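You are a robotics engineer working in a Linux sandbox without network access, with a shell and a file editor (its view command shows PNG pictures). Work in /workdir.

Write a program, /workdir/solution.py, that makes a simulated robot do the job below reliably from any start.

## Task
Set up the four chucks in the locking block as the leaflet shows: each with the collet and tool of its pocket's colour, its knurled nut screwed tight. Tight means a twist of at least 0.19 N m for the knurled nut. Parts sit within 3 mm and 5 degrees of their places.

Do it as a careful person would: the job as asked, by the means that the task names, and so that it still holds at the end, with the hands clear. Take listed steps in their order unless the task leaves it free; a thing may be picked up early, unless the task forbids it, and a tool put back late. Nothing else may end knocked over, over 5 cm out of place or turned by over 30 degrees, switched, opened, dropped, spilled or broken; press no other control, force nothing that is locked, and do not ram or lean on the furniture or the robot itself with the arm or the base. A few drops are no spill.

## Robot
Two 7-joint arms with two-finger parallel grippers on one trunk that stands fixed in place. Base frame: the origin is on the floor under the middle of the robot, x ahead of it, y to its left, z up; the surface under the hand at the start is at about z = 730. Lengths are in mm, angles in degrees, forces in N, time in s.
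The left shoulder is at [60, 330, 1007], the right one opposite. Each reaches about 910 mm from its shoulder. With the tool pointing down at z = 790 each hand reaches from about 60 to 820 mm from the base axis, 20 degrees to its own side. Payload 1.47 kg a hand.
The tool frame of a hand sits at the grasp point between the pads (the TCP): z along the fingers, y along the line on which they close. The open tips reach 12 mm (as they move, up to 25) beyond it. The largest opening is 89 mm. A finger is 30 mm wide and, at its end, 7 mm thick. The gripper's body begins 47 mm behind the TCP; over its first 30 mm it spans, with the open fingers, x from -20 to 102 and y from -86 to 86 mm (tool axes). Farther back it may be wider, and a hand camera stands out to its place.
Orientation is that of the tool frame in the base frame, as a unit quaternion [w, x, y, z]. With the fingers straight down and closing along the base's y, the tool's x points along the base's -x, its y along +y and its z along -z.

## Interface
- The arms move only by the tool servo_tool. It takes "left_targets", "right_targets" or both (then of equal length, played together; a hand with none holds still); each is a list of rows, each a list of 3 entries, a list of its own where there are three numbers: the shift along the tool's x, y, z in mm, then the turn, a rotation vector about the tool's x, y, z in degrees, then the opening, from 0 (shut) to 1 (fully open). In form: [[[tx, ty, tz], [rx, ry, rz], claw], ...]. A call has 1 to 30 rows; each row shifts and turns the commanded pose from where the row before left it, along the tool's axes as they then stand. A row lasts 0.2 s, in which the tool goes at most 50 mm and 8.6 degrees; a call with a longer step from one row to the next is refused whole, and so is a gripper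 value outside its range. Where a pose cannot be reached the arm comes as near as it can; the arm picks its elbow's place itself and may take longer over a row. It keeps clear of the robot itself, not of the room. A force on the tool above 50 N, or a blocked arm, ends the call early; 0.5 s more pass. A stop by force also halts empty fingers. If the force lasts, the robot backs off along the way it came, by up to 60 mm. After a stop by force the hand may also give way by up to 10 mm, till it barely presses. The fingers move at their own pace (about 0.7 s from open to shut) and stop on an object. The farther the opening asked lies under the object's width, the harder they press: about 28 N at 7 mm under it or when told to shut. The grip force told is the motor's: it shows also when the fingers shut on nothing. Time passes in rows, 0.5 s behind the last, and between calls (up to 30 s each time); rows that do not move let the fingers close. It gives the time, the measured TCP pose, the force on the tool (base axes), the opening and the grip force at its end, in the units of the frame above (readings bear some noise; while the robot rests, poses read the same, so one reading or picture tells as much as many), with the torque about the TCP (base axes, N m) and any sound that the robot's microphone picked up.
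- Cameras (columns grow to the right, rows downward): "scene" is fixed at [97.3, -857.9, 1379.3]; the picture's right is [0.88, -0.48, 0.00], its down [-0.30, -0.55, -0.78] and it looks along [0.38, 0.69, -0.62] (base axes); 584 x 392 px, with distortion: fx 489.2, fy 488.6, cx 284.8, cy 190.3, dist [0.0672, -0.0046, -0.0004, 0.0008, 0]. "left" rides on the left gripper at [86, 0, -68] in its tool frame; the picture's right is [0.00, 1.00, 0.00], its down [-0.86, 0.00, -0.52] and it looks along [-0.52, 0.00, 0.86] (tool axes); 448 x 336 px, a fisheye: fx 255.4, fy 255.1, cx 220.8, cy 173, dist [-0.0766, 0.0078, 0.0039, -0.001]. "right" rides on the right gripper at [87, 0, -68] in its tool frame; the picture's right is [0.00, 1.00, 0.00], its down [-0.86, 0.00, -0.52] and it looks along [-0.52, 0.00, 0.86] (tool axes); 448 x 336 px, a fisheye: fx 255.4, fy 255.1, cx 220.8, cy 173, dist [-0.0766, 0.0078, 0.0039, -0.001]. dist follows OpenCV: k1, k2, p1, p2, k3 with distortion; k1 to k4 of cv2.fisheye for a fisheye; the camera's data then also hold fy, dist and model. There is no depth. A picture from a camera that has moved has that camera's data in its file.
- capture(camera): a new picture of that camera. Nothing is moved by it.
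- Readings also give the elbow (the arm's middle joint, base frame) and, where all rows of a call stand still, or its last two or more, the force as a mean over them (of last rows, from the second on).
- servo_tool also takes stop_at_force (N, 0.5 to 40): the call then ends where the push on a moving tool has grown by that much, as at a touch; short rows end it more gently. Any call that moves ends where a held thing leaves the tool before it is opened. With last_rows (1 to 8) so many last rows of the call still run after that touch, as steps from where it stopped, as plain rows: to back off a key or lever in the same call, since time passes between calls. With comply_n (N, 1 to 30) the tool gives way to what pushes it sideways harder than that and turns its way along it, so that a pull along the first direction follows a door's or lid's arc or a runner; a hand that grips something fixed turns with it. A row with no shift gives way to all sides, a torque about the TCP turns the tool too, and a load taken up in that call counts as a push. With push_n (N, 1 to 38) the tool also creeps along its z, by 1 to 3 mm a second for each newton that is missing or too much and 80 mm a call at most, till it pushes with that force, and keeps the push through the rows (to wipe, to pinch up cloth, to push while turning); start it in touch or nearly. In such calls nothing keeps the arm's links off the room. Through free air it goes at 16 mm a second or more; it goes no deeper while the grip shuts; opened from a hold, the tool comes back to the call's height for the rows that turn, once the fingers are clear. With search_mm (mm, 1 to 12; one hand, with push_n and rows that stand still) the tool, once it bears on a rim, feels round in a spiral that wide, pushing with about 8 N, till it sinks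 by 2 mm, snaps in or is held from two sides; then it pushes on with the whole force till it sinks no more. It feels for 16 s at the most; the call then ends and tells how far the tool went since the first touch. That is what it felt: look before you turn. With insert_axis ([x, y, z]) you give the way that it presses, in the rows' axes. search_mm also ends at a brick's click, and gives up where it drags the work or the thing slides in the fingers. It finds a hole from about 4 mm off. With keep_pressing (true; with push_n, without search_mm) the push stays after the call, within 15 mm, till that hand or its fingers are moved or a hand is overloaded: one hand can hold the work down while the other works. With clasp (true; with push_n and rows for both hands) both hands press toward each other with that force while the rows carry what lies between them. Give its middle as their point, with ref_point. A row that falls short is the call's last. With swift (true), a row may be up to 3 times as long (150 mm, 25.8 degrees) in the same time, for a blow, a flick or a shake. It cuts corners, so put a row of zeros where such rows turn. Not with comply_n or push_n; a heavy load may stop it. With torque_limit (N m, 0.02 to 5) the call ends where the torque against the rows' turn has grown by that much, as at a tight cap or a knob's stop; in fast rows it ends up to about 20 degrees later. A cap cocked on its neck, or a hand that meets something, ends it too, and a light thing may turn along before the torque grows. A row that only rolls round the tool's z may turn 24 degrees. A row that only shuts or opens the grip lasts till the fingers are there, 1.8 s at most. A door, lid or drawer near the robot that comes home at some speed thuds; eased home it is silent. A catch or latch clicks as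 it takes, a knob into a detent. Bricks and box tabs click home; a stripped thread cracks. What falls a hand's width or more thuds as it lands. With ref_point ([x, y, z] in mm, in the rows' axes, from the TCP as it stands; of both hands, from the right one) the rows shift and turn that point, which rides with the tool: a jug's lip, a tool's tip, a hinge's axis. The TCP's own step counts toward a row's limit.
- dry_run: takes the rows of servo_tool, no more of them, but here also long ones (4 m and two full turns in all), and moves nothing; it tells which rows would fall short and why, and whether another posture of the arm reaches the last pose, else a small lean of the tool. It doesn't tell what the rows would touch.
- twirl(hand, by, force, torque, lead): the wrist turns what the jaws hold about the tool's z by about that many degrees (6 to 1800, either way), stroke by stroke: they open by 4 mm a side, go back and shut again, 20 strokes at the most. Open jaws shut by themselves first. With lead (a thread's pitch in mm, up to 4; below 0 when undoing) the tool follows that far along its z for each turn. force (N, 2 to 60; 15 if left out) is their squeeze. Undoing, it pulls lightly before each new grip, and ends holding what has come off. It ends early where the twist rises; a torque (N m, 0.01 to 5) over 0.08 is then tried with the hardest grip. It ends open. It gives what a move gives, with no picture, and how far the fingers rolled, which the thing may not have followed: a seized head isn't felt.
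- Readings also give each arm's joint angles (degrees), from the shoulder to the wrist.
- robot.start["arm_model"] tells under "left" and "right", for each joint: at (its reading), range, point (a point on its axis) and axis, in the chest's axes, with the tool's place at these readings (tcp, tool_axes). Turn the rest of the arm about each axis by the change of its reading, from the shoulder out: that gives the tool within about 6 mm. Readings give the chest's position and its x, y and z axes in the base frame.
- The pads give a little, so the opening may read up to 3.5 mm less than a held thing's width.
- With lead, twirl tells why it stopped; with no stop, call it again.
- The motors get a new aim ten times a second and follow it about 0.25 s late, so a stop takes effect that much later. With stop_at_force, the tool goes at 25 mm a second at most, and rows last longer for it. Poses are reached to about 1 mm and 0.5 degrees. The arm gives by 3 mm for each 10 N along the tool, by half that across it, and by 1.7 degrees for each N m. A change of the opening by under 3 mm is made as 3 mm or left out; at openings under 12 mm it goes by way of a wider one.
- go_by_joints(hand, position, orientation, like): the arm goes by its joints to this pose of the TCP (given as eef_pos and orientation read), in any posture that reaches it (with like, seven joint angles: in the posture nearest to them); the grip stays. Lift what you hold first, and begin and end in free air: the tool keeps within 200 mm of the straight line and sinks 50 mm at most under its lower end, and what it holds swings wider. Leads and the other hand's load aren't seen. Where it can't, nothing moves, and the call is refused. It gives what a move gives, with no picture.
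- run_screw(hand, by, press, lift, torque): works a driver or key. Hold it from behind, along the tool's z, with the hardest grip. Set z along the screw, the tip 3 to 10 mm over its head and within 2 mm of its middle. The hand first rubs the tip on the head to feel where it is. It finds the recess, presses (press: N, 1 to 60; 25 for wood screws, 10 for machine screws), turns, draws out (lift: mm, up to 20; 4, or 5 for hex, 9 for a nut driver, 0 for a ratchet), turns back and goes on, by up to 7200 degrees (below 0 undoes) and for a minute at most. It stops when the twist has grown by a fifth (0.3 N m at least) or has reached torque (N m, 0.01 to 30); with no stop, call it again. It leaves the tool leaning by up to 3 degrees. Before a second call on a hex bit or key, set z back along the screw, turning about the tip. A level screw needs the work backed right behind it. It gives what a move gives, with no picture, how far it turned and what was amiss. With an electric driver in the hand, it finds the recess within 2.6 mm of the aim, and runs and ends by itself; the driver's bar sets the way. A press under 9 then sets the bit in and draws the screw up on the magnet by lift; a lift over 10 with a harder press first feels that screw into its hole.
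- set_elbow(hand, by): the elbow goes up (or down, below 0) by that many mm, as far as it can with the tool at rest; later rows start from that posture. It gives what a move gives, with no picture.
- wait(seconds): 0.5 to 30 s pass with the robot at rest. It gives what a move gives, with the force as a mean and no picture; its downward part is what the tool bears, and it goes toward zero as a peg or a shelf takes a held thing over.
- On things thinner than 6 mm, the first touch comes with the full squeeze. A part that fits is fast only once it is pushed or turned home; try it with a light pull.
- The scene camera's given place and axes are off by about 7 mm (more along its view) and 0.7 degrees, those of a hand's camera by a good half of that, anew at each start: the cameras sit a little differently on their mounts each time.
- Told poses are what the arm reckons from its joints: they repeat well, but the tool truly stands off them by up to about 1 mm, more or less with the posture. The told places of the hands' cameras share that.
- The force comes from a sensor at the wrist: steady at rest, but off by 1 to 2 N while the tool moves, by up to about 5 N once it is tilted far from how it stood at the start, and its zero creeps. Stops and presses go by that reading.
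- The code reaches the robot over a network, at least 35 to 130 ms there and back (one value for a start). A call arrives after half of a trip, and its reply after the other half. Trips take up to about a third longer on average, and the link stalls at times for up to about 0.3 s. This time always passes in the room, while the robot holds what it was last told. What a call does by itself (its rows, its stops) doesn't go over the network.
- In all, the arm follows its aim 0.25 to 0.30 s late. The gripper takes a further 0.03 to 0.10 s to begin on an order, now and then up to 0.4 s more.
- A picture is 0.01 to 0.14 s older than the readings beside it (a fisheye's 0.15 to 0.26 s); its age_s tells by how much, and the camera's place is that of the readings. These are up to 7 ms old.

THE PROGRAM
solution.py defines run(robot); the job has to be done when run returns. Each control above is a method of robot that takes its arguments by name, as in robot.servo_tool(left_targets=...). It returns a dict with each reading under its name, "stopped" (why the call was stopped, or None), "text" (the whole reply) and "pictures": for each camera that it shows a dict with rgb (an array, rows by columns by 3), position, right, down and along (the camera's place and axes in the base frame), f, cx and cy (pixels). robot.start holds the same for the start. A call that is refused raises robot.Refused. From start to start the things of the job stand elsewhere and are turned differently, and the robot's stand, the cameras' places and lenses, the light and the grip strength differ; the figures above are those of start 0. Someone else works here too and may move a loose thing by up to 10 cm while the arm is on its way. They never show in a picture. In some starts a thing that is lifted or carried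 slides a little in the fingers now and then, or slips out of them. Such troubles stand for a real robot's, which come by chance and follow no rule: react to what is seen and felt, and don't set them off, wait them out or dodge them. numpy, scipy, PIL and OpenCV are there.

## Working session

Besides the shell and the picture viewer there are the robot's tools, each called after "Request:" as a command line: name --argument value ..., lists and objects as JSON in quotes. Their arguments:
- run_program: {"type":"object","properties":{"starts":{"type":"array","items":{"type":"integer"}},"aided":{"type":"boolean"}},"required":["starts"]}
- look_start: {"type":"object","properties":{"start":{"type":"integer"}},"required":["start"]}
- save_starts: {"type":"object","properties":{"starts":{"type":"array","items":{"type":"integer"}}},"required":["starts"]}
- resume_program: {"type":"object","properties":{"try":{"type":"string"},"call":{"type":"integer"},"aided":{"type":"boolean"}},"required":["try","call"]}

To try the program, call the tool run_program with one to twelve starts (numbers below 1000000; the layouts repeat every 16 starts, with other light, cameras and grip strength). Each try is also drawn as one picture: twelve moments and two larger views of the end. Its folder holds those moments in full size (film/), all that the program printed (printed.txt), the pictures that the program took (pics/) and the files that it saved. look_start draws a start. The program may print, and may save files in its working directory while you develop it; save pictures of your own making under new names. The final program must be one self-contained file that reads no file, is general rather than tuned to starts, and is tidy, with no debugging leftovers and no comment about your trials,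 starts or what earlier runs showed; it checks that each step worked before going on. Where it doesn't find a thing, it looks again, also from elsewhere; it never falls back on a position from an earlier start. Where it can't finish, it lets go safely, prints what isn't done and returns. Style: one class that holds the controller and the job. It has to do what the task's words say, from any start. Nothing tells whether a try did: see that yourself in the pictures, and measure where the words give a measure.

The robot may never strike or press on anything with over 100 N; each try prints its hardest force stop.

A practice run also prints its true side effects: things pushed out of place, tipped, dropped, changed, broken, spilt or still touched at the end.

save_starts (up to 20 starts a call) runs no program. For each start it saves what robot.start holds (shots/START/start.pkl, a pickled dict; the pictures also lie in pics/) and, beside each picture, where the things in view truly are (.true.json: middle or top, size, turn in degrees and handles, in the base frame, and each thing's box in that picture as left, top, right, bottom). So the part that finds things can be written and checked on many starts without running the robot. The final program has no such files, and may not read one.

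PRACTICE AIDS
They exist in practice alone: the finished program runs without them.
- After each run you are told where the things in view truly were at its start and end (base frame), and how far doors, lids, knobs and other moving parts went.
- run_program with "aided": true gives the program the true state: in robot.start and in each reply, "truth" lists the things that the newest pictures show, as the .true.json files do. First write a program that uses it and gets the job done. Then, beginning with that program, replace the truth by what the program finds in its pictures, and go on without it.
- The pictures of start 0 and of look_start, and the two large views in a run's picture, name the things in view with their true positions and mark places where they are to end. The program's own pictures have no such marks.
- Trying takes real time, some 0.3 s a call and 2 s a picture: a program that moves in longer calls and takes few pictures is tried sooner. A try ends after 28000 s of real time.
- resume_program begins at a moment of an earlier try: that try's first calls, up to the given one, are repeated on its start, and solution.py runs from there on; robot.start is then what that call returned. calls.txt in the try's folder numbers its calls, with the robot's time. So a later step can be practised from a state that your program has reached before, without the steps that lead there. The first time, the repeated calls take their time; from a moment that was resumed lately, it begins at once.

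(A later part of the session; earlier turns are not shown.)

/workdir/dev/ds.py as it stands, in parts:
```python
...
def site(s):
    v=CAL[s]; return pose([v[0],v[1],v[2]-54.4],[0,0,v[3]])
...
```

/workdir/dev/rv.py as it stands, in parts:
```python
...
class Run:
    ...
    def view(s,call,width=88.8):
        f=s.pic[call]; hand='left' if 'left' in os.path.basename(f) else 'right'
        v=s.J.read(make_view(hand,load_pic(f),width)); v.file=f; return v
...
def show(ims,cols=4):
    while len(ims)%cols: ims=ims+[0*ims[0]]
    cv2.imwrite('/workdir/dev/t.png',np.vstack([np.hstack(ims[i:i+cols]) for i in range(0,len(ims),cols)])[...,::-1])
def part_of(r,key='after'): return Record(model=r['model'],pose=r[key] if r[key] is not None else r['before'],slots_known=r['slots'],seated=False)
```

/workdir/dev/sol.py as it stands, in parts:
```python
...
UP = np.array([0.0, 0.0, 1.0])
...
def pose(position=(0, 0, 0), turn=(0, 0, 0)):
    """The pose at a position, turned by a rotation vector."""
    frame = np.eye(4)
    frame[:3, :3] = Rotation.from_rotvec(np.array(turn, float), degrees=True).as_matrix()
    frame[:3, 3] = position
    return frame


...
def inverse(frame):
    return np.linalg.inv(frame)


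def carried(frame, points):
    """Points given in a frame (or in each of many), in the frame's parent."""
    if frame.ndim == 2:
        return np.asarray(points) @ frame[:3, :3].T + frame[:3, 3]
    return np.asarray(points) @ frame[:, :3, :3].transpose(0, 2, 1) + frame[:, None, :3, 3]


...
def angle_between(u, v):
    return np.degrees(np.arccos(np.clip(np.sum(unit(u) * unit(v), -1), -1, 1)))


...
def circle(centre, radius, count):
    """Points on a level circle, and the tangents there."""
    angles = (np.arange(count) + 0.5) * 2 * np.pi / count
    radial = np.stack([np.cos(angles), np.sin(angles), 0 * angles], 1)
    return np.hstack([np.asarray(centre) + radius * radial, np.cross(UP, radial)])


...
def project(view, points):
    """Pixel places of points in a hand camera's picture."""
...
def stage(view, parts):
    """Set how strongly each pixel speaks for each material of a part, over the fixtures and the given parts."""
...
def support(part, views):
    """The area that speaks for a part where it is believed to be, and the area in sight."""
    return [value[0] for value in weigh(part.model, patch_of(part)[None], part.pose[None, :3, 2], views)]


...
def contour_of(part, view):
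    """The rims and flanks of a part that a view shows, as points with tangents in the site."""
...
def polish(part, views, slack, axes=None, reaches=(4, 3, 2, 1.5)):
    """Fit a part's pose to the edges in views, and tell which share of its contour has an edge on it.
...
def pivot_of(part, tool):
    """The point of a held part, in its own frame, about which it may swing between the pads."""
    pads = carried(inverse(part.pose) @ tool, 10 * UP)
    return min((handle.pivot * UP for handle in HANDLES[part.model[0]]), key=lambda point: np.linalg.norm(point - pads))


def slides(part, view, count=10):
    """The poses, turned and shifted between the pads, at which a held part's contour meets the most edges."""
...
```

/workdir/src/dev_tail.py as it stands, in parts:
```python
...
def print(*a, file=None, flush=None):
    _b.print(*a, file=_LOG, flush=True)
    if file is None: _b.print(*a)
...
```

```bash
cd /workdir/runs/024_start24; sed -n '1215,1300p' calls.txt | cut -c1-200; sed -n '520,595p' log.txt | grep -v "hold\|shift" | cut -c1-220
```

```text
1215 1685.9 s servo_tool
1216 1687.1 s servo_tool
1217 1688.1 s wait
1218 1688.2 s capture
1219 1689.7 s servo_tool
1220 1692.2 s go_by_joints
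1221 1693.3 s servo_tool
1222 1694.5 s wait
1223 1694.5 s capture
1224 1695.8 s servo_tool
1225 1697.1 s servo_tool
1226 1698.1 s servo_tool
1227 1699.1 s wait
1228 1699.2 s capture
1229 1700.5 s servo_tool
1230 1701.3 s go_by_joints
1231 1702.0 s servo_tool
1232 1703.1 s wait
1233 1703.1 s capture
1234 1704.3 s servo_tool
1235 1705.7 s servo_tool
1236 1706.6 s servo_tool
1237 1707.7 s wait
1238 1708.0 s capture
1239 1709.2 s servo_tool
1240 1710.0 s go_by_joints
1241 1710.8 s servo_tool
1242 1711.8 s wait
1243 1711.9 s capture
1244 1713.1 s servo_tool
1245 1714.5 s servo_tool
1246 1715.5 s servo_tool
1247 1716.5 s wait
1248 1716.6 s capture
1249 1718.2 s servo_tool
1250 1719.5 s go_by_joints
1251 1720.3 s servo_tool
1252 1721.3 s wait
1253 1721.4 s capture
1254 1723.2 s servo_tool
1255 1724.2 s servo_tool
1256 1725.3 s wait
1257 1725.3 s capture
1258 1727.1 s servo_tool
1259 1727.9 s go_by_joints
1260 1728.8 s servo_tool
1261 1729.8 s wait
1262 1729.9 s capture
1263 1731.7 s servo_tool
1264 1732.7 s servo_tool
1265 1733.8 s wait
1266 1733.8 s capture
1267 1735.6 s servo_tool
1268 1736.4 s go_by_joints
1269 1737.2 s servo_tool
1270 1738.2 s wait
1271 1738.2 s capture
1272 1740.1 s servo_tool
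1273 1741.1 s servo_tool
1274 1742.1 s wait
1275 1742.3 s capture
1276 1743.7 s servo_tool
1277 1745.2 s go_by_joints
1278 1750.0 s servo_tool
1279 1751.0 s servo_tool
1280 1752.6 s servo_tool
1281 1754.1 s servo_tool
1282 1756.5 s go_by_joints
1283 1757.3 s servo_tool
1284 1758.5 s servo_tool
1285 1759.5 s wait
1286 1759.6 s capture
1287 1762.9 s go_by_joints
1288 1763.9 s wait
1289 1764.0 s capture
1290 1766.8 s go_by_joints
1291 1767.8 s wait
1292 1768.1 s capture
1293 1770.5 s servo_tool
1294 1772.8 s go_by_joints
1295 1774.3 s servo_tool
1296 1775.4 s wait
1297 1775.5 s capture
1298 1778.3 s go_by_joints
1299 1779.1 s servo_tool
1300 1780.1 s wait
#1127 t1544 swept right [-0.0, -0.5, -0.1] [-4.0, -0.0, 4.1, -0.1, 2.2, 0.3, -1.6] [53.8, -13.6, -0.6, 143.9, -1.6, 19.7, 2.6]
#1135 t1553 down nut: (0, 0, 0) True 1.2
== checkpoint 1137 call 1137 cpu 180
#1139 t1560 swept right [0.2, 1.2, 0.0] [0.6, 0.1, -0.3, -0.1, -0.4, 0.1, 0.4] [-3.0, -18.4, 2.9, 140.2, 0.6, 43.1, 0.9]
#1140 t1562 swept right [0.6, 0.7, -0.1] [0.8, -0.1, -0.5, 0.1, -0.3, -0.1, 0.2] [-53.5, -27.9, 0.0, 133.4, -0.0, 74.5, 1.5]
#1141 t1564 swept left [1.1, -1.8, -0.1] [0.2, 0.5, 0.2, -0.5, -0.3, 0.4, 0.4] [-4.9, -15.2, -0.2, 135.6, -0.0, 59.6, -13.7]
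#1142 t1566 swept left [1.0, -1.1, 0.2] [-2.3, 0.3, 2.3, -0.4, 0.1, 0.1, 0.3] [43.3, -2.6, -0.0, 137.8, 0.0, 44.8, -29.2]
#1146 t1571 swept left [1.1, -0.7, 0.4] [-1.5, 0.2, 1.8, -0.3, 1.9, 0.2, -1.5] [41.0, -14.6, -0.0, 163.8, 2.7, 10.8, 56.0]
#1149 t1578 swept left [-0.1, -0.0, 0.1] [5.1, 0.0, -5.2, -0.1, -0.2, 0.0, 0.2] [44.0, -3.1, 0.0, 142.4, 0.0, 40.8, -118.4]
#1152 t1580 swept left [0.3, 0.2, 0.4] [6.0, 0.1, -6.1, -0.2, -0.4, 0.1, -0.0] [43.4, -4.0, 0.0, 143.3, 0.0, 40.7, -149.1]
#1154 t1581 found nut: [-135.   82.   12.] err [ 0.8 -0.4  0.9] tilt 179.3/180 0.56 1026 1337
#1154 t1581 plan nut: at [-135.    81.8   11.9] tilt 179 right cost 58 slant -120 open 62 -> [-123.8 -320.    21. ] False
#1155 t1589 swept left [-0.0, 0.2, 0.1] [1.5, -0.1, -1.5, 0.1, -0.4, -0.2, 0.5] [-2.1, -15.9, -3.0, 138.2, -0.2, 57.7, -73.7]
#1156 t1591 swept left [0.1, 0.2, 0.2] [0.6, 0.2, -0.4, -0.3, -0.2, 0.2, 0.4] [-53.5, -27.9, 0.0, 133.4, 0.0, 74.5, 1.5]
#1157 t1594 swept right [-0.1, 0.5, 0.1] [0.0, -0.1, 0.0, 0.0, -0.7, -0.1, 0.8] [-2.5, -14.9, -1.0, 148.2, -7.7, 16.1, 3.5]
#1158 t1596 swept right [-0.3, 0.7, -0.3] [-2.4, -0.1, 2.4, -0.1, -0.0, 0.5, 0.3] [47.7, -1.9, -1.4, 162.8, -15.1, -42.1, 5.3]
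#1162 t1599 track nut: mv [ 0.5  1.1 -0.4] rot [-0.   0.6 -0. ] err [-0.2 -0.1  1. ] tilt 178.7/180 0.52 929 1124
#1165 t1603 track nut: mv [ 0.3  0.  -0.4] rot [-0.   0.5  0. ] err [-0.3 -0.3  1.5] tilt 178.2/180 0.46 908 1146
#1166 t1604 shut nut: w 41.1 g 20
#1171 t1612 swept right [0.2, -0.7, 0.3] [0.1, -0.0, -0.3, -0.0, 0.4, -0.1, -0.5] [23.6, -11.9, -3.0, 136.3, -15.7, 38.9, 8.7]
#1172 t1614 swept right [-0.5, 0.1, -1.0] [1.7, 0.1, -1.6, 0.1, -0.1, 0.1, -0.1] [-0.8, -5.9, 0.1, 112.9, -1.0, 103.1, -0.8]
#1186 t1628 down nut: (0, 0, 0) True 1.4
== checkpoint 1188 call 1188 cpu 189
#1189 t1632 swept right [-0.1, 0.4, 0.0] [1.6, 0.0, -1.6, -0.0, -0.9, -0.0, 0.6] [-1.6, -22.4, 0.0, 158.8, -0.0, 43.6, 0.1]
#1193 t1637 swept right [-0.1, 0.1, -0.2] [-1.1, -0.1, 1.1, 0.1, 0.8, -0.0, -0.6] [-3.9, -24.9, 0.0, 160.7, -0.0, 44.2, 87.8]
#1196 t1643 swept right [0.7, 0.0, -0.1] [2.5, 0.1, -2.7, -0.0, -1.6, -0.1, 1.0] [0.5, -25.2, 0.0, 160.9, -0.0, 44.3, -87.8]
#1199 t1646 swept right [-0.3, -0.1, 0.4] [2.0, -0.2, -2.2, 0.1, -1.3, 0.0, 0.8] [-0.7, -27.6, 0.0, 162.6, -0.0, 45.0, -148.9]
#1201 t1647 found nut: [-137. -316.   22.] err [-0.5  0.8  0.2] tilt 90.9/90 0.56 931 1155
#1201 t1647 plan nut: at [-137.  -315.9   21.7] tilt 91 right cost 62 slant 75 open 62 -> [-100. -160.    0.] False
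#1202 t1673 swept right [-0.1, 0.5, -0.1] [-1.7, 0.0, 2.4, -0.1, 2.0, 0.5, -1.1] [-7.8, -30.9, -0.1, 175.5, 39.5, 26.8, 139.0]
#1205 t1676 track nut: mv [ 0.  -0.4 -0. ] rot [-0.1  0.4 -0.2] err [-0.5  0.4  0.1] tilt 90.6/90 0.52 1095 1436
#1212 t1682 track nut: mv [ 0.3  0.3 -0. ] rot [0.  0.4 0.1] err [-0.8  0.8  0.1] tilt 90.2/90 0.61 893 1328
#1215 t1686 shut nut: w 41.6 g 21
#1220 t1692 swept right [0.3, 0.5, 0.2] [0.2, -0.1, -0.3, -0.0, 0.1, -0.2, -0.1] [56.1, 33.1, 0.1, 114.6, -43.7, 96.8, 158.0]
#1230 t1701 swept right [-0.3, -0.2, 0.3] [0.7, -0.0, -0.7, 0.1, 0.4, -0.3, -0.2] [55.8, 38.8, 0.0, 113.0, -43.8, 93.7, 160.9]
#1240 t1710 swept right [-0.0, -0.1, 0.0] [1.0, -0.0, -1.0, 0.1, 0.5, -0.4, -0.3] [55.8, 38.8, 0.0, 113.0, -43.8, 93.7, 160.9]
Trouble: the nut does not go into its place
#1250 t1720 swept right [-0.0, 0.4, -0.7] [0.8, 0.2, -1.0, -0.1, 0.5, -0.2, -0.5] [58.9, 52.0, -0.0, 87.2, -28.6, 109.8, 161.9]
#1259 t1728 swept right [-0.1, -0.3, 0.6] [1.1, -0.0, -1.4, 0.1, 0.7, -0.3, -0.7] [58.9, 52.0, -0.0, 87.2, -28.6, 109.8, 162.0]
#1268 t1736 swept right [-0.0, -0.1, 0.1] [1.4, 0.0, -1.9, 0.0, 0.9, -0.4, -0.8] [58.9, 52.1, -0.0, 87.2, -28.6, 109.8, 161.9]
Trouble: the nut does not go into its place
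#1277 t1745 swept right [0.0, -0.2, -0.2] [1.5, 0.2, -3.0, 0.1, 1.5, -0.5, -1.0] [61.2, 62.9, -0.0, 52.2, -33.6, 131.5, 149.3]
#1282 t1756 swept right [0.1, -0.5, 0.1] [-1.8, -0.1, 1.7, 0.2, 0.1, -0.2, -0.2] [43.9, 5.1, -0.0, 122.7, -0.0, 52.2, 58.8]
#1287 t1763 swept right [0.4, 0.1, -0.4] [-2.0, 0.1, 2.0, -0.2, 1.1, 0.2, -1.0] [46.4, -8.8, 0.0, 149.7, -1.4, 19.1, -57.4]
#1290 t1767 swept right [-0.0, -0.2, -0.5] [-0.8, 0.3, 1.0, 0.0, 0.5, -0.3, -0.5] [43.4, 12.1, -0.2, 174.7, -1.8, -61.8, 29.8]
#1294 t1773 swept right [0.1, 0.1, 0.3] [0.3, -0.1, -0.3, 0.0, 0.0, -0.1, 0.1] [44.4, 0.3, -0.0, 112.2, -0.0, 67.5, 29.4]
#1297 t1775 found nut: [-100.    1.   12.] err [-0.6  1.  -0. ] tilt 0.0/0 0.80 873 1265
== checkpoint 1297 call 1297 cpu 221
#1298 t1778 swept right [0.2, 0.0, 0.5] [0.1, -0.1, -0.1, 0.1, 1.1, -0.1, -1.2] [43.6, -7.6, -0.0, 152.0, -0.1, 15.6, 0.2]
#1302 t1782 swept right [-0.3, -0.2, 0.1] [0.9, -0.1, -1.3, 0.0, -0.9, -0.0, 0.5] [40.3, 1.4, -0.1, 171.2, -4.1, -32.6, 60.8]
#1304 t1783 seen nut: [-99.   1.  11.] err [-0.3  0.9 -0.4] tilt 0.0/0 0.78 923 1253
```

```bash
cd /workdir/runs/024_start19; awk -F'[# ]+' '{n=$2+0; if (n==0) n=last; last=n; if ((n>=890 && n<=1040)) print}' log.txt | grep -v checkpoint | cut -c1-230 | head -70; sed -n '985,995p' calls.txt
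```

```text
#891 t1250 swept right [0.4, 0.5, -0.0] [7.2, 0.0, -7.3, -0.2, -0.9, 0.2, 0.9] [39.2, -2.4, 0.0, 149.3, -2.0, 13.2, -86.8]
#894 t1254 swept right [0.4, -0.1, -0.1] [-0.9, 0.1, 1.0, -0.1, 0.4, -0.1, -0.5] [36.4, 23.3, -0.3, 169.7, -1.6, -68.0, 29.7]
#898 t1258 swept right [0.3, 0.3, 0.1] [-0.1, 0.0, 0.9, -0.1, 4.3, -0.1, -3.8] [36.1, 13.7, 0.5, 147.1, -0.6, -8.3, 44.0]
#899 t1260 swept right [0.0, 0.7, 0.2] [1.3, -0.0, -1.3, -0.0, 0.2, 0.0, 0.1] [36.8, 11.1, 0.0, 122.5, -0.0, 46.4, 58.9]
#901 t1261 found nut: [-149.   85.   22.] err [-1.1 -0.2  0.2] tilt 89.7/90 0.51 868 1245
#901 t1261 plan nut: at [-149.1   84.9   21.6] tilt 90 right cost 36 slant -60 open 62 -> [-88.8  80.   21. ] False
#902 t1285 swept right [-0.0, 0.9, 0.2] [-2.7, 0.0, 3.5, 0.0, -1.8, -0.3, 1.4] [32.1, 33.8, 0.0, 93.8, 11.8, 80.2, -160.9]
#905 t1287 track nut: mv [-0.3  0.4 -0.1] rot [-0.  -0.8  0. ] err [-0.8  0.2  0.2] tilt 88.9/90 0.63 875 1132
#908 t1291 track nut: mv [-0.   0.2 -0.1] rot [-0.1  0.2  0.1] err [-0.8  0.4  0.3] tilt 89.1/90 0.50 1051 1234
#909 t1293 shut nut: w 41.6 g 27
   #910 STOP servo_tool: stopped in row 3 (right hand): the held thing left the tool; the commanded pose is now the measured one
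Trouble: a move ended early: stopped in row 3 (right hand): the held thing left the tool; the commanded pose is now the measured one
   #911 STOP servo_tool: stopped in row 3 (right hand): the held thing left the tool; the commanded pose is now the measured one
Trouble: a move ended early: stopped in row 3 (right hand): the held thing left the tool; the commanded pose is now the measured one
#913 t1299 swept right [0.7, 0.1, -0.0] [1.3, 0.1, -1.3, -0.2, 0.1, 0.1, -0.1] [39.2, 10.4, 0.0, 123.5, -0.0, 46.1, -88.7]
#917 t1305 swept right [0.9, -0.1, -0.1] [5.5, 0.1, -5.7, -0.1, -0.9, -0.1, 0.9] [37.3, -1.4, 0.0, 147.3, 0.9, 14.1, 28.5]
#920 t1309 swept right [0.0, -0.4, -0.5] [-2.9, 0.3, 3.1, -0.0, 0.9, -0.3, -1.3] [36.5, 23.3, -0.3, 169.6, -1.6, -67.9, 29.7]
#924 t1313 swept right [0.4, -0.1, 0.3] [-1.0, 0.0, 0.3, -0.1, -2.3, -0.1, 1.4] [35.7, 14.3, 1.5, 146.3, -0.4, -8.1, 14.4]
#925 t1315 swept right [0.3, 0.2, -0.0] [-2.7, -0.0, 2.9, 0.1, -1.0, -0.3, 1.0] [37.9, 12.1, 0.0, 121.1, -0.0, 46.8, -0.0]
#927 t1316 found nut: [-146.   53.   21.] err [-5.3 -2.4  1. ] tilt 89.3/90 0.49 850 1211
#928 t1321 swept right [0.1, -0.5, -0.3] [-5.3, 0.0, 5.4, 0.2, 0.0, -0.3, 0.1] [39.1, -2.9, 0.0, 150.2, -1.8, 12.7, -117.2]
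#931 t1324 swept right [0.4, 0.3, -0.0] [-4.1, 0.1, 4.2, -0.2, -0.9, 0.3, 0.7] [39.0, 11.3, 0.0, 122.3, -0.0, 46.4, -58.9]
#933 t1326 found nut: [-146.   53.   21.] err [-5.3 -2.3  1. ] tilt 89.5/90 0.38 786 1210
#934 t1331 swept right [0.9, 0.3, 0.4] [-2.9, 0.1, 2.9, -0.3, -0.4, 0.3, 0.2] [35.7, 8.4, 0.0, 126.2, -0.0, 45.4, -58.9]
#937 t1335 swept right [0.6, -0.0, 0.2] [5.2, 0.1, -5.4, -0.2, 1.1, 0.2, -0.6] [33.4, 8.3, 0.0, 126.3, -0.0, 45.4, 58.8]
#940 t1338 swept right [0.4, 0.8, -0.3] [1.7, 0.2, -2.4, -0.1, -3.2, -0.2, 2.9] [36.6, 11.8, -2.7, 150.3, 0.5, -9.5, 29.0]
#941 t1340 swept right [0.6, -0.2, -0.5] [1.3, 0.1, -1.3, -0.1, -0.2, 0.1, 0.3] [34.5, 15.2, -0.0, 174.4, -0.0, -64.6, -0.0]
#945 t1345 swept right [0.5, 0.5, -0.5] [2.1, 0.2, -2.2, -0.1, -1.1, -0.1, 0.7] [35.9, -5.3, 0.0, 152.6, -2.1, 12.8, -86.7]
#947 t1346 found nut: [-142.   55.   21.] err [-1.5  0.3  0.6] tilt 89.8/90 0.57 820 1213
#947 t1346 plan nut: at [-142.5   55.4   20.9] tilt 90 left cost 35 slant -75 open 62 -> [-123.8   -0.    21. ] False
#948 t1367 swept right [0.2, 0.8, 0.4] [0.6, -0.1, -0.4, -0.0, -0.3, 0.1, 0.4] [-7.7, -16.5, -1.1, 142.9, -1.6, 43.6, -42.2]
#949 t1370 swept right [-0.1, -0.3, -0.9] [-0.2, -0.1, 0.1, 0.3, 0.0, -0.3, -0.1] [-53.4, -27.9, 0.0, 133.4, -0.0, 74.5, 1.5]
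#950 t1372 swept left [0.5, -0.9, -0.2] [-4.2, 0.2, 4.4, -0.3, -0.2, 0.3, 0.3] [-5.8, 0.2, -0.3, 118.4, 8.8, 64.0, -57.2]
#951 t1374 swept left [0.8, -0.3, 0.3] [-1.9, 0.2, 2.2, -0.3, -1.3, 0.0, 0.8] [41.0, 28.1, 0.0, 103.5, 17.9, 53.6, -116.1]
#954 t1376 track nut: mv [0.2 0.7 0.2] rot [ 0.  -0.5 -0.1] err [-1.1  0.4  0.7] tilt 89.3/90 0.48 1039 1300
#958 t1380 track nut: mv [ 0.   0.2 -0.1] rot [-0.  -1.2  0.1] err [-1.3  0.6  0.8] tilt 88.2/90 0.47 1191 1368
#960 t1383 shut nut: w 40.3 g 28
#963 t1386 hold nut: mv [-0.   0.3 -0. ] rot [ 0.  -0.  -0.1] err [-0.7 -0.1  0.1] tilt 88.1/90 0.38
#965 t1391 swept left [0.2, -0.0, -0.1] [1.1, 0.1, -1.0, -0.0, 1.5, -0.2, -1.1] [48.3, 25.0, 0.0, 120.8, 2.7, 10.7, 48.0]
#968 t1393 hold nut: mv [0. 0. 0.] rot [-0.  -0.   0.1] err [0.9 0.6 0.9] tilt 90.0/92 0.41
#968 t1393 shift nut: [0.9 0.1 0. ]
#975 t1401 down nut: (0, 0, 0) True 1.0
#979 t1408 swept left [0.6, -0.9, 0.1] [7.2, 0.1, -7.1, -0.2, -0.6, 0.1, 0.8] [-1.7, -4.6, -0.9, 126.6, 1.7, 46.3, 24.5]
#980 t1411 swept left [1.0, -0.3, -0.2] [1.0, 0.0, -0.7, 0.0, -0.3, -0.1, 0.2] [-53.5, -27.9, 0.0, 133.4, 0.0, 74.5, 1.5]
#981 t1412 swept right [0.3, 0.6, -0.6] [0.3, 0.2, -0.3, -0.0, -0.2, -0.0, 0.1] [-12.4, -10.9, 0.1, 131.3, -0.0, 59.5, -13.9]
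#982 t1415 swept right [0.3, -0.9, 0.2] [-1.5, 0.0, 1.5, -0.1, -0.5, 0.3, 0.4] [28.7, 6.3, 0.0, 129.0, -0.0, 44.7, -29.3]
#985 t1419 swept right [0.4, 0.3, 0.2] [-2.6, 0.0, 2.9, -0.1, 1.9, 0.1, -1.5] [26.8, -7.7, -0.0, 154.8, 1.8, 12.9, 57.1]
#988 t1423 swept right [0.1, -0.7, 0.3] [1.3, 0.0, -1.7, 0.0, -0.6, -0.1, 0.7] [29.7, 24.2, 0.3, 174.9, 1.7, -74.1, -29.5]
   #991 STOP servo_tool: stopped in row 4 (right hand): the arm was blocked (arm near the robot's body); the commanded pose is now the measured one
Trouble: a move ended early: stopped in row 4 (right hand): the arm was blocked (arm near the robot's body); the commanded pose is now the measured one
#992 t1430 swept right [0.0, 0.0, -0.1] [-0.0, 0.0, 0.1, 0.1, 0.5, -0.4, -0.6] [28.0, -7.1, 0.0, 153.8, 0.0, 13.4, -0.0]
#995 t1434 swept right [0.1, 0.4, 0.4] [3.9, -0.0, -4.2, 0.1, -1.7, -0.1, 1.1] [29.4, -8.3, 0.0, 155.8, -2.2, 12.5, -86.5]
#998 t1438 swept right [-0.0, 0.0, 0.4] [-0.8, 0.0, 1.0, 0.0, 0.4, -0.2, -0.4] [26.3, 24.3, -0.3, 174.9, -1.8, -74.1, 29.4]
#1002 t1446 swept right [2.8, 3.1, 7.0] [1.2, -0.4, -1.2, -0.0, 1.5, -0.4, -0.9] [78.3, 24.4, -71.0, 136.3, -44.1, 6.5, 88.0]
Trouble: the right arm falls short of its goal
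#1005 t1451 swept right [0.2, 0.6, 0.3] [-2.7, -0.3, 2.8, 0.2, -0.6, -0.1, 0.3] [70.3, 3.4, -52.0, 127.3, -22.5, 42.5, 69.4]
#1006 t1452 swept right [-0.4, 0.8, 0.2] [0.5, -0.2, -0.5, 0.1, -0.1, -0.2, 0.2] [26.9, -2.6, 0.0, 121.7, -0.0, 61.0, 58.8]
#1010 t1458 swept right [0.5, -0.1, -0.3] [-6.2, 0.1, 6.2, -0.1, -0.9, 0.2, 0.5] [28.7, 6.3, 0.0, 129.0, -0.0, 44.7, -29.3]
#1013 t1462 swept right [0.4, -0.1, -0.3] [-11.5, 0.1, 11.5, -0.1, -1.2, -0.0, 1.0] [29.3, 3.8, -0.0, 132.2, -0.0, 44.0, -118.8]
#1017 t1469 swept right [0.3, -0.2, -0.2] [-0.2, 0.1, 0.7, 0.0, 2.2, -0.1, -1.1] [28.4, -52.2, -3.4, 175.7, -5.5, 1.5, 32.2]
#1020 t1472 found nut: [-133.    2.   22.] err [-0.1  0.1  0.2] tilt 90.3/90 0.56 891 1264
#1020 t1472 plan nut: at [-133.1    2.2   21.6] tilt 90 left cost 32 slant 60 open 62 -> [-100.    0.    0.] False
#1021 t1484 swept right [-0.3, -0.3, 0.2] [-2.3, -0.5, 2.5, 0.1, 1.1, 0.0, -1.3] [37.9, 17.7, -32.3, 164.1, -8.1, -38.5, 39.1]
#1022 t1486 swept right [-0.3, 0.2, 0.7] [-0.6, -0.2, 0.4, 0.3, -0.5, -0.3, 0.5] [7.5, 2.5, -21.5, 153.8, -5.4, -0.8, 26.6]
#1023 t1488 swept right [-0.2, 0.3, 0.5] [-0.4, -0.2, 0.1, 0.1, 0.3, -0.0, -0.2] [-53.4, -27.9, 0.0, 133.4, -0.0, 74.5, 1.5]
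#1024 t1490 swept left [1.1, -0.4, -0.4] [-2.3, 0.4, 2.3, -0.4, 0.3, 0.1, -0.1] [0.7, -3.7, 0.5, 123.7, -23.1, 55.3, -43.8]
#1025 t1492 swept left [0.1, -0.8, 0.4] [-1.7, 0.1, 1.8, -0.3, -0.6, 0.4, 0.4] [53.9, 20.6, 1.8, 114.0, -45.9, 36.1, -89.3]
#1029 t1495 track nut: mv [-0.3  0.9  0.3] rot [-0.1  0.1 -0.2] err [1.1 0.5 0.4] tilt 90.2/90 0.56 947 1360
#1032 t1499 track nut: mv [-0.3  0.   0.1] rot [0.1 0.3 0.1] err [1.4 0.6 0.4] tilt 89.9/90 0.54 865 1146
#1033 t1501 shut nut: w 41.6 g 28
985 1419.3 s go_by_joints
986 1420.3 s wait
987 1420.4 s capture
988 1423.2 s go_by_joints
989 1424.3 s wait
990 1424.3 s capture
991 1427.5 s servo_tool
992 1430.0 s go_by_joints
993 1431.1 s wait
994 1431.2 s capture
995 1433.8 s go_by_joints
```

```bash
cd /workdir/runs/024_start23; awk -F'[# ]+' '{n=$2+0; if (n==0) n=last; last=n; if ((n>=965 && n<=1200)) print}' log.txt | grep -v "checkpoint\|swept" | cut -c1-190 | head -70
```

```text
#966 t1385 seen red tool: [  40. -305.   46.] err [ 0.6  0.4 -0.1] tilt 0.0/0 0.70 101 143
#966 t1385 plan red tool: at [  40.2 -305.3   46. ] tilt 0 right cost 13 slant 15 open 26 -> [  0.  112.5  76. ] True
#970 t1390 track red tool: mv [-0.2 -0.2 -0. ] rot [ 0. -0. -0.] err [ 0.4  0.6 -0.1] tilt 0.0/0 0.69 44 104
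#973 t1394 track red tool: mv [0.  0.2 0. ] rot [ 0. -0. -0.] err [ 0.4  0.4 -0.1] tilt 0.0/0 0.59 101 140
#974 t1395 shut red tool: w 5.9 g 27
#977 t1398 hold red tool: mv [-0.   0.2 -0. ] rot [-0. -0. -0.] err [1.3 0.3 0.2] tilt 0.1/0 0.54
#981 t1403 hold red tool: mv [0.  0.1 0. ] rot [-0.  0. -0.] err [ 2.5  1.2 14.1] tilt 0.1/2 0.56
#981 t1403 shift red tool: [ 0.7 -0.2  0. ]
#990 t1410 hold red tool: mv [-0.  0. -0.] rot [ 0. -0.  0.] err [ 2.   1.2 13.9] tilt 0.9/3 0.58
#995 t1414 hold red tool: mv [-0. -0. -0.] rot [ 0. -0.  0.] err [ 1.8  1.2 13.4] tilt 0.3/3 0.52
#995 t1414 shift red tool: [ 0.5 -0.   0. ]
#1000 t1419 hold red tool: mv [ 0.  -0.1  0. ] rot [ 0.1 -0.   0.1] err [ 2.8  1.6 13.5] tilt 0.1/4 0.37
#1005 t1423 hold red tool: mv [-0. -0.  0.] rot [ 0. -0.  0.] err [ 2.9  1.9 13. ] tilt 0.1/5 0.28
#1005 t1423 shift red tool: [0.7 0.1 0. ]
#1009 t1427 hold red tool: mv [-0.   0.3 -0. ] rot [-0.1  0.  -0.1] err [ 4.2  1.9 12.4] tilt 0.1/6 0.39
Trouble: the red tool does not go into its place
#1013 t1432 hold red tool: mv [-0.   0.5 -0. ] rot [-0.2 -0.  -0.2] err [ 4.9 -0.8 12.6] tilt 0.3/7 0.52
#1013 t1432 shift red tool: [-0.1 -0.2  0. ]
#1018 t1436 hold red tool: mv [-0.  0. -0.] rot [-0. -0. -0.] err [ 4.8 -0.4 12.2] tilt 0.6/8 0.38
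#1023 t1440 hold red tool: mv [-0.   0.1 -0. ] rot [-0.  0. -0.] err [ 5.1 -0.2 12.4] tilt 0.2/8 0.34
#1023 t1440 shift red tool: [-0.1  0.1  0. ]
#1027 t1444 hold red tool: mv [0.  0.2 0. ] rot [-0.1  0.  -0.1] err [ 5.3 -0.2 12.8] tilt 0.2/9 0.24
#1032 t1448 hold red tool: mv [ 0. -0.  0.] rot [-0.1  0.  -0.1] err [ 6.9 -0.6 12.5] tilt 0.2/10 0.35
#1032 t1448 shift red tool: [ 0.3 -0.1  0. ]
#1037 t1453 hold red tool: mv [-3.6 -0.4  1.3] rot [  0.3 -14.1   1. ] err [ 4.4 -0.3  9.9] tilt 14.6/12 0.64
Trouble: the red tool does not go into its place
#1065 t1498 found red tool: [-68.  83.  33.] err [ 0.  -0.2  1.4] tilt 47.4/48 0.70 294 419
#1082 t1519 found red tool: [-69.  83.  33.] err [-0.4 -0.3  0.9] tilt 47.2/48 0.71 339 463
#1082 t1519 plan red tool: at [-68.7  82.6  32.9] tilt 47 left cost 26 slant 60 open 26 -> [  0.  112.5  76. ] True
#1086 t1527 track red tool: mv [ 0.4 -0.2  0.1] rot [ 0.  -0.5  0. ] err [-0.  -0.   0.9] tilt 47.7/48 0.56 145 246
#1089 t1531 track red tool: mv [-0.1  0.3 -0. ] rot [-0.1 -0.2 -0.1] err [-0.1 -0.3  0.9] tilt 47.9/48 0.47 50 167
#1091 t1534 shut red tool: w 5.9 g 27
#1094 t1537 hold red tool: mv [-6.1 -0.   3. ] rot [-0.  15.6 -0. ] err [-3.9 -1.1 -4. ] tilt 32.2/48 0.98
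#1099 t1543 hold red tool: mv [-0.1 -0.1 -0.1] rot [ 0. -0.  0.] err [-1.6 -1.3 -5.3] tilt 0.3/16 0.97
#1099 t1543 shift red tool: [ 0. -0.  0.]
#1107 t1553 down red tool: (0, 0, 0) True 27.1
#1109 t1554 hold red tool: mv [-0.1 -0.3 -0.1] rot [-0.  0. -0.] err [-0.5 -0.4 -5.3] tilt 0.4/16 0.88
#1113 t1560 down red tool: (-1.5, 0, 0) True 27.1
#1121 t1568 down red tool: (1.5, 0, 0) True 27.1
#1125 t1574 down red tool: (0, 1.4, 0) True 26.8
#1131 t1580 down red tool: (0, -1.4, 0) True 27.2
#1139 t1590 down red tool: (-3, 0, 0) True 22.8
#1143 t1595 down red tool: (3, 0, 0) True 27.0
#1147 t1601 down red tool: (-1.7, 1.5, 0) True 23.0
#1155 t1610 down red tool: (1.7, -1.5, 0) True 27.1
#1163 t1619 down red tool: (-1.7, -1.5, 0) True 23.0
#1167 t1625 down red tool: (1.7, 1.5, 0) True 26.9
#1173 t1634 down red tool: (-4.5, 0, 0) True 14.9
   #1174 heard thud
#1177 t1637 check red tool: mv [-0.1  0.   0.2] rot [ 0.1 -0.3  0.1] err [-93.6  40.6 118.8] tilt 0.3/90 0.49 -10.98 12
#1186 t1647 seen red tool: [  0. 113. 121.] err [-93.4  40.7 118.3] tilt 1.5/90 0.39 -89.28 119
#1192 t1656 found red tool: [95. 71.  3.] err [ 1.  -0.8 -0.2] tilt 88.0/90 0.54 489 518
```

```bash
cd /workdir/dev; cat > g1.py <<'E'
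from rv import *
R=Run('024_start23'); ims=[]
for c in (977,981,1094,1099,310,315):
    r=[r for r in R.rec if r['pic'][0]==c and r['tag']=='hold'][0]
    v=R.view(c,r['width']); p=part_of(r,'before'); q=part_of(r,'after')
    im=cv2.resize(v.rgb,None,fx=1.5,fy=1.5,interpolation=cv2.INTER_CUBIC); stage(v,r['others'])
    for k,x in enumerate((p,q)):
        for u in project(v,contour_of(x,v)[:,:3]): cv2.circle(im,tuple((u*1.5*4+1).round().astype(int)),3,(0,255,255) if k else (255,0,255),-1,cv2.LINE_AA,2)
    ims.append(im)
show(ims,3)
E
OMP_NUM_THREADS=1 python g1.py
```

```text
(no output)
```

View /workdir/dev/t.png

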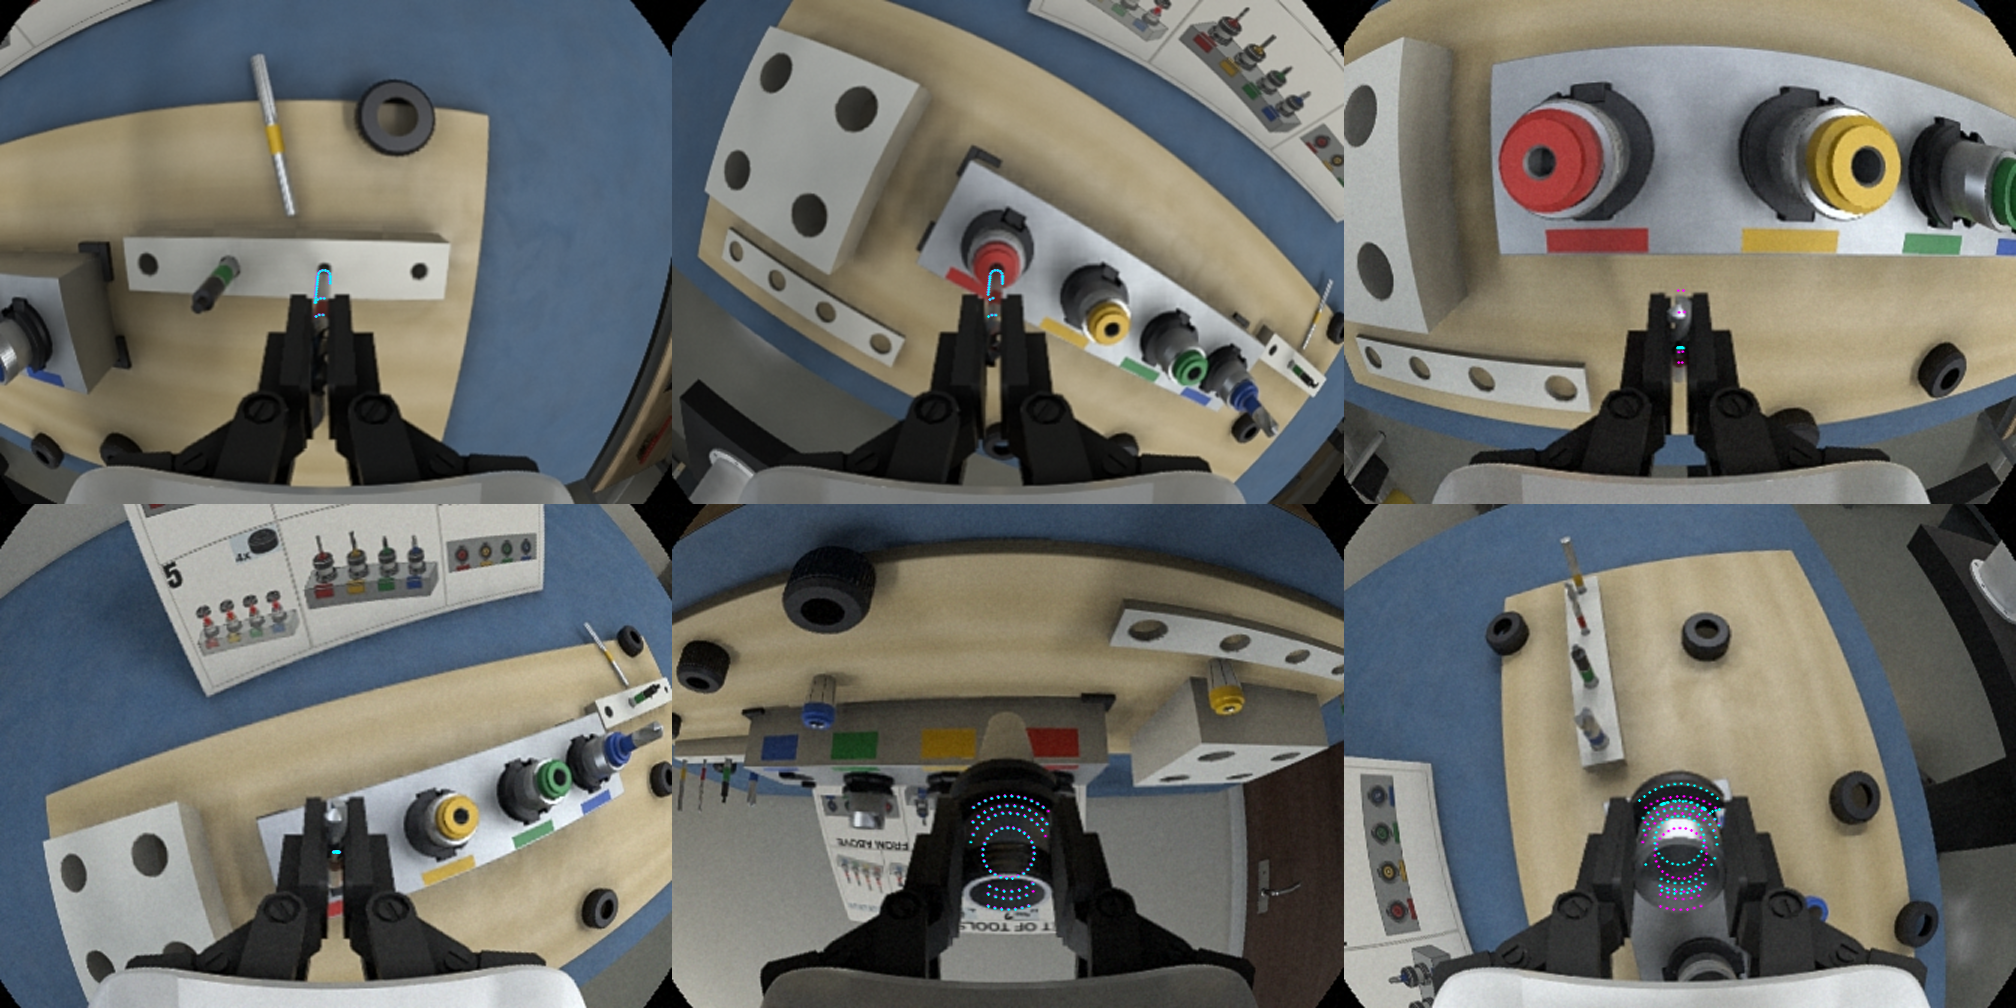

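```bash
cd /workdir/dev; cat h1.py h2.py; cat > g2.py <<'E'
from rv import *
R=Run('024_start23'); ims=[]
for c in (310,):
    r=[r for r in R.rec if r['pic'][0]==c and r['tag']=='hold'][0]
    v=R.view(c,r['width']); p=part_of(r,'before'); stage(v,r['others'])
    S=R.J.site[v.hand]; tc=carried(inverse(S),np.array(r['true']['centre'],float)); print(r['true'])
    print('true centre in tool',carried(inverse(v.tool),tc),'believed',carried(inverse(v.tool)@p.pose,UP*46.2),'axis',(inverse(v.tool)@p.pose)[:3,2],'pivot',carried(inverse(v.tool)@p.pose,pivot_of(p,v.tool)))
    for s in [p]+slides(p,v,16):
        f,sh=polish(s,[v],(1,.5,1.5,.5,2,2),v.tool,(6,3,2))
        print(np.round(carried(f.pose,UP*46.2)-tc,1),round(angle_between(f.pose[:3,2],UP)),round(sh,2),len(contour_of(f,v)),np.round(support(f,[v])))
    cv2.imwrite('t.png',cv2.resize(v.rgb[100:336,120:330],None,fx=4,fy=4,interpolation=cv2.INTER_CUBIC)[...,::-1])
E
OMP_NUM_THREADS=1 python g2.py
```

```text
# dataset of in-hand views: index only
from rv import *
import glob,os
D=[]; rnd=np.random.default_rng(0)
for d in sorted(glob.glob('/workdir/runs/018_*')+glob.glob('/workdir/runs/02[0-9]*')):
    if not os.path.exists(d+'/rec.pkl') or not os.path.exists(d+'/ck_end.pkl'): continue
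    R=Run(d); last=None
    for k,r in enumerate(R.rec):
        if r['tag']!='hold' or r['true'] is None or r['pic'][0] not in R.pic: last=r; continue
        S=R.J.site[r['pic'][1]]
        e=lambda key: np.linalg.norm(carried(S,centre_of(part_of(r,key)))-r['true']['centre'])
        first=last is None or last['tag']!='hold'; last=r
        odd=e('before')>3 or e('after')>3 or angle_between(r['before'][:3,2],UP)>10
        if not first and (e('before')>6 or abs(angle_between(r['before'][:3,2],UP)-r['true']['tilt'])>8): continue
        if odd or rnd.random()<0.25: D.append((os.path.basename(d),k,bool(odd)))
print(len(D),sum(x[2] for x in D)); pickle.dump(D,open('holds.pkl','wb'))
from rv import *
import time
def cases(sel=None):
    R=None
    for run,k,odd in pickle.load(open('holds.pkl','rb')):
        if R is None or not R.d.endswith(run): R=Run(run)
        r=R.rec[k]
        if sel and not sel(run,r,odd): continue
        v=R.view(r['pic'][0],r['width']); stage(v,r['others'])
        yield run,r,odd,v,R.J.site[r['pic'][1]]
def error(p,r,S): return carried(S,centre_of(p))-r['true']['centre'], angle_between(p.pose[:3,2],UP)-r['true']['tilt']
if __name__=='__main__':
    h=int(sys.argv[1]); E=[]; t=time.time(); n=[0]
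    def sel(*a): n[0]+=1; return n[0]%2==h
    for run,r,odd,v,S in cases(sel):
        fit=fit_in_hand(part_of(r,'before'),v); sh=polish(fit,[v],np.full(6,.01),reaches=(2,))[1]
        e,a=error(fit,r,S); e0,a0=error(part_of(r,'before'),r,S); E.append((np.linalg.norm(e),abs(a),np.linalg.norm(e0)))
        if np.linalg.norm(e)>2.6 or abs(a)>2.5 or np.linalg.norm(e0)>4: print('BAD' if np.linalg.norm(e)>3.5 or abs(a)>4 else 'ok ',run,r['pic'][0],r['model'],'before',e0.round(1),round(a0),'after',e.round(1),round(a,1),np.round(sh,2))
    print('mean',np.mean(E,0),'median',np.median(E,0),len(E),time.time()-t)
{'name': 'collet chuck', 'centre': [490.0, 109.0, 834.0], 'size': [46.0, 43.0, 92.0], 'yaw': 17.0, 'tilt': 32, 'foot_top_z': [781.0, 888.0]}
true centre in tool [-1.99 -0.54 48.96] believed [-30.23  -0.    41.61] axis [ 0.71 -0.   -0.7 ] pivot [-4.76 -0.   16.46]
[14.3  0.4 26.1] 92 0.23 84 [39. 93.]
[12.5  0.2 -7.7] 36 0.35 150 [ 146. 1394.]
[16.1  0.3 -8.9] 36 0.34 159 [ 177. 1472.]
[ 9.5  0.2 -6.3] 37 0.33 141 [ 178. 1372.]
[17.6  0.5 10.9] 83 0.22 111 [ 67. 426.]
[13.6  0.5 11.1] 80 0.24 125 [ 80. 411.]
[25.8  0.3 13.7] 81 0.18 138 [ 93. 292.]
[29.7  0.4 13.6] 82 0.21 140 [111. 316.]
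[15.5  0.4 -8. ] 37 0.34 156 [ 225. 1316.]
[18.   0.5 -8.6] 37 0.34 163 [ 218. 1461.]
[14.4  0.2  8.7] 79 0.17 135 [ 45. 513.]
[12.3  0.3 -7. ] 38 0.32 149 [ 200. 1306.]
[11.8  0.4  9.7] 75 0.27 125 [106. 416.]
[22.1  0.5 12.7] 79 0.23 134 [ 77. 304.]
[ 12.3   0.6 -10.8] 29 0.27 158 [ -32. 1612.]
[13.6  0.5 -9.8] 32 0.33 155 [ 102. 1522.]
[ 9.4  0.7 -9.8] 31 0.21 149 [ -60. 1564.]
```

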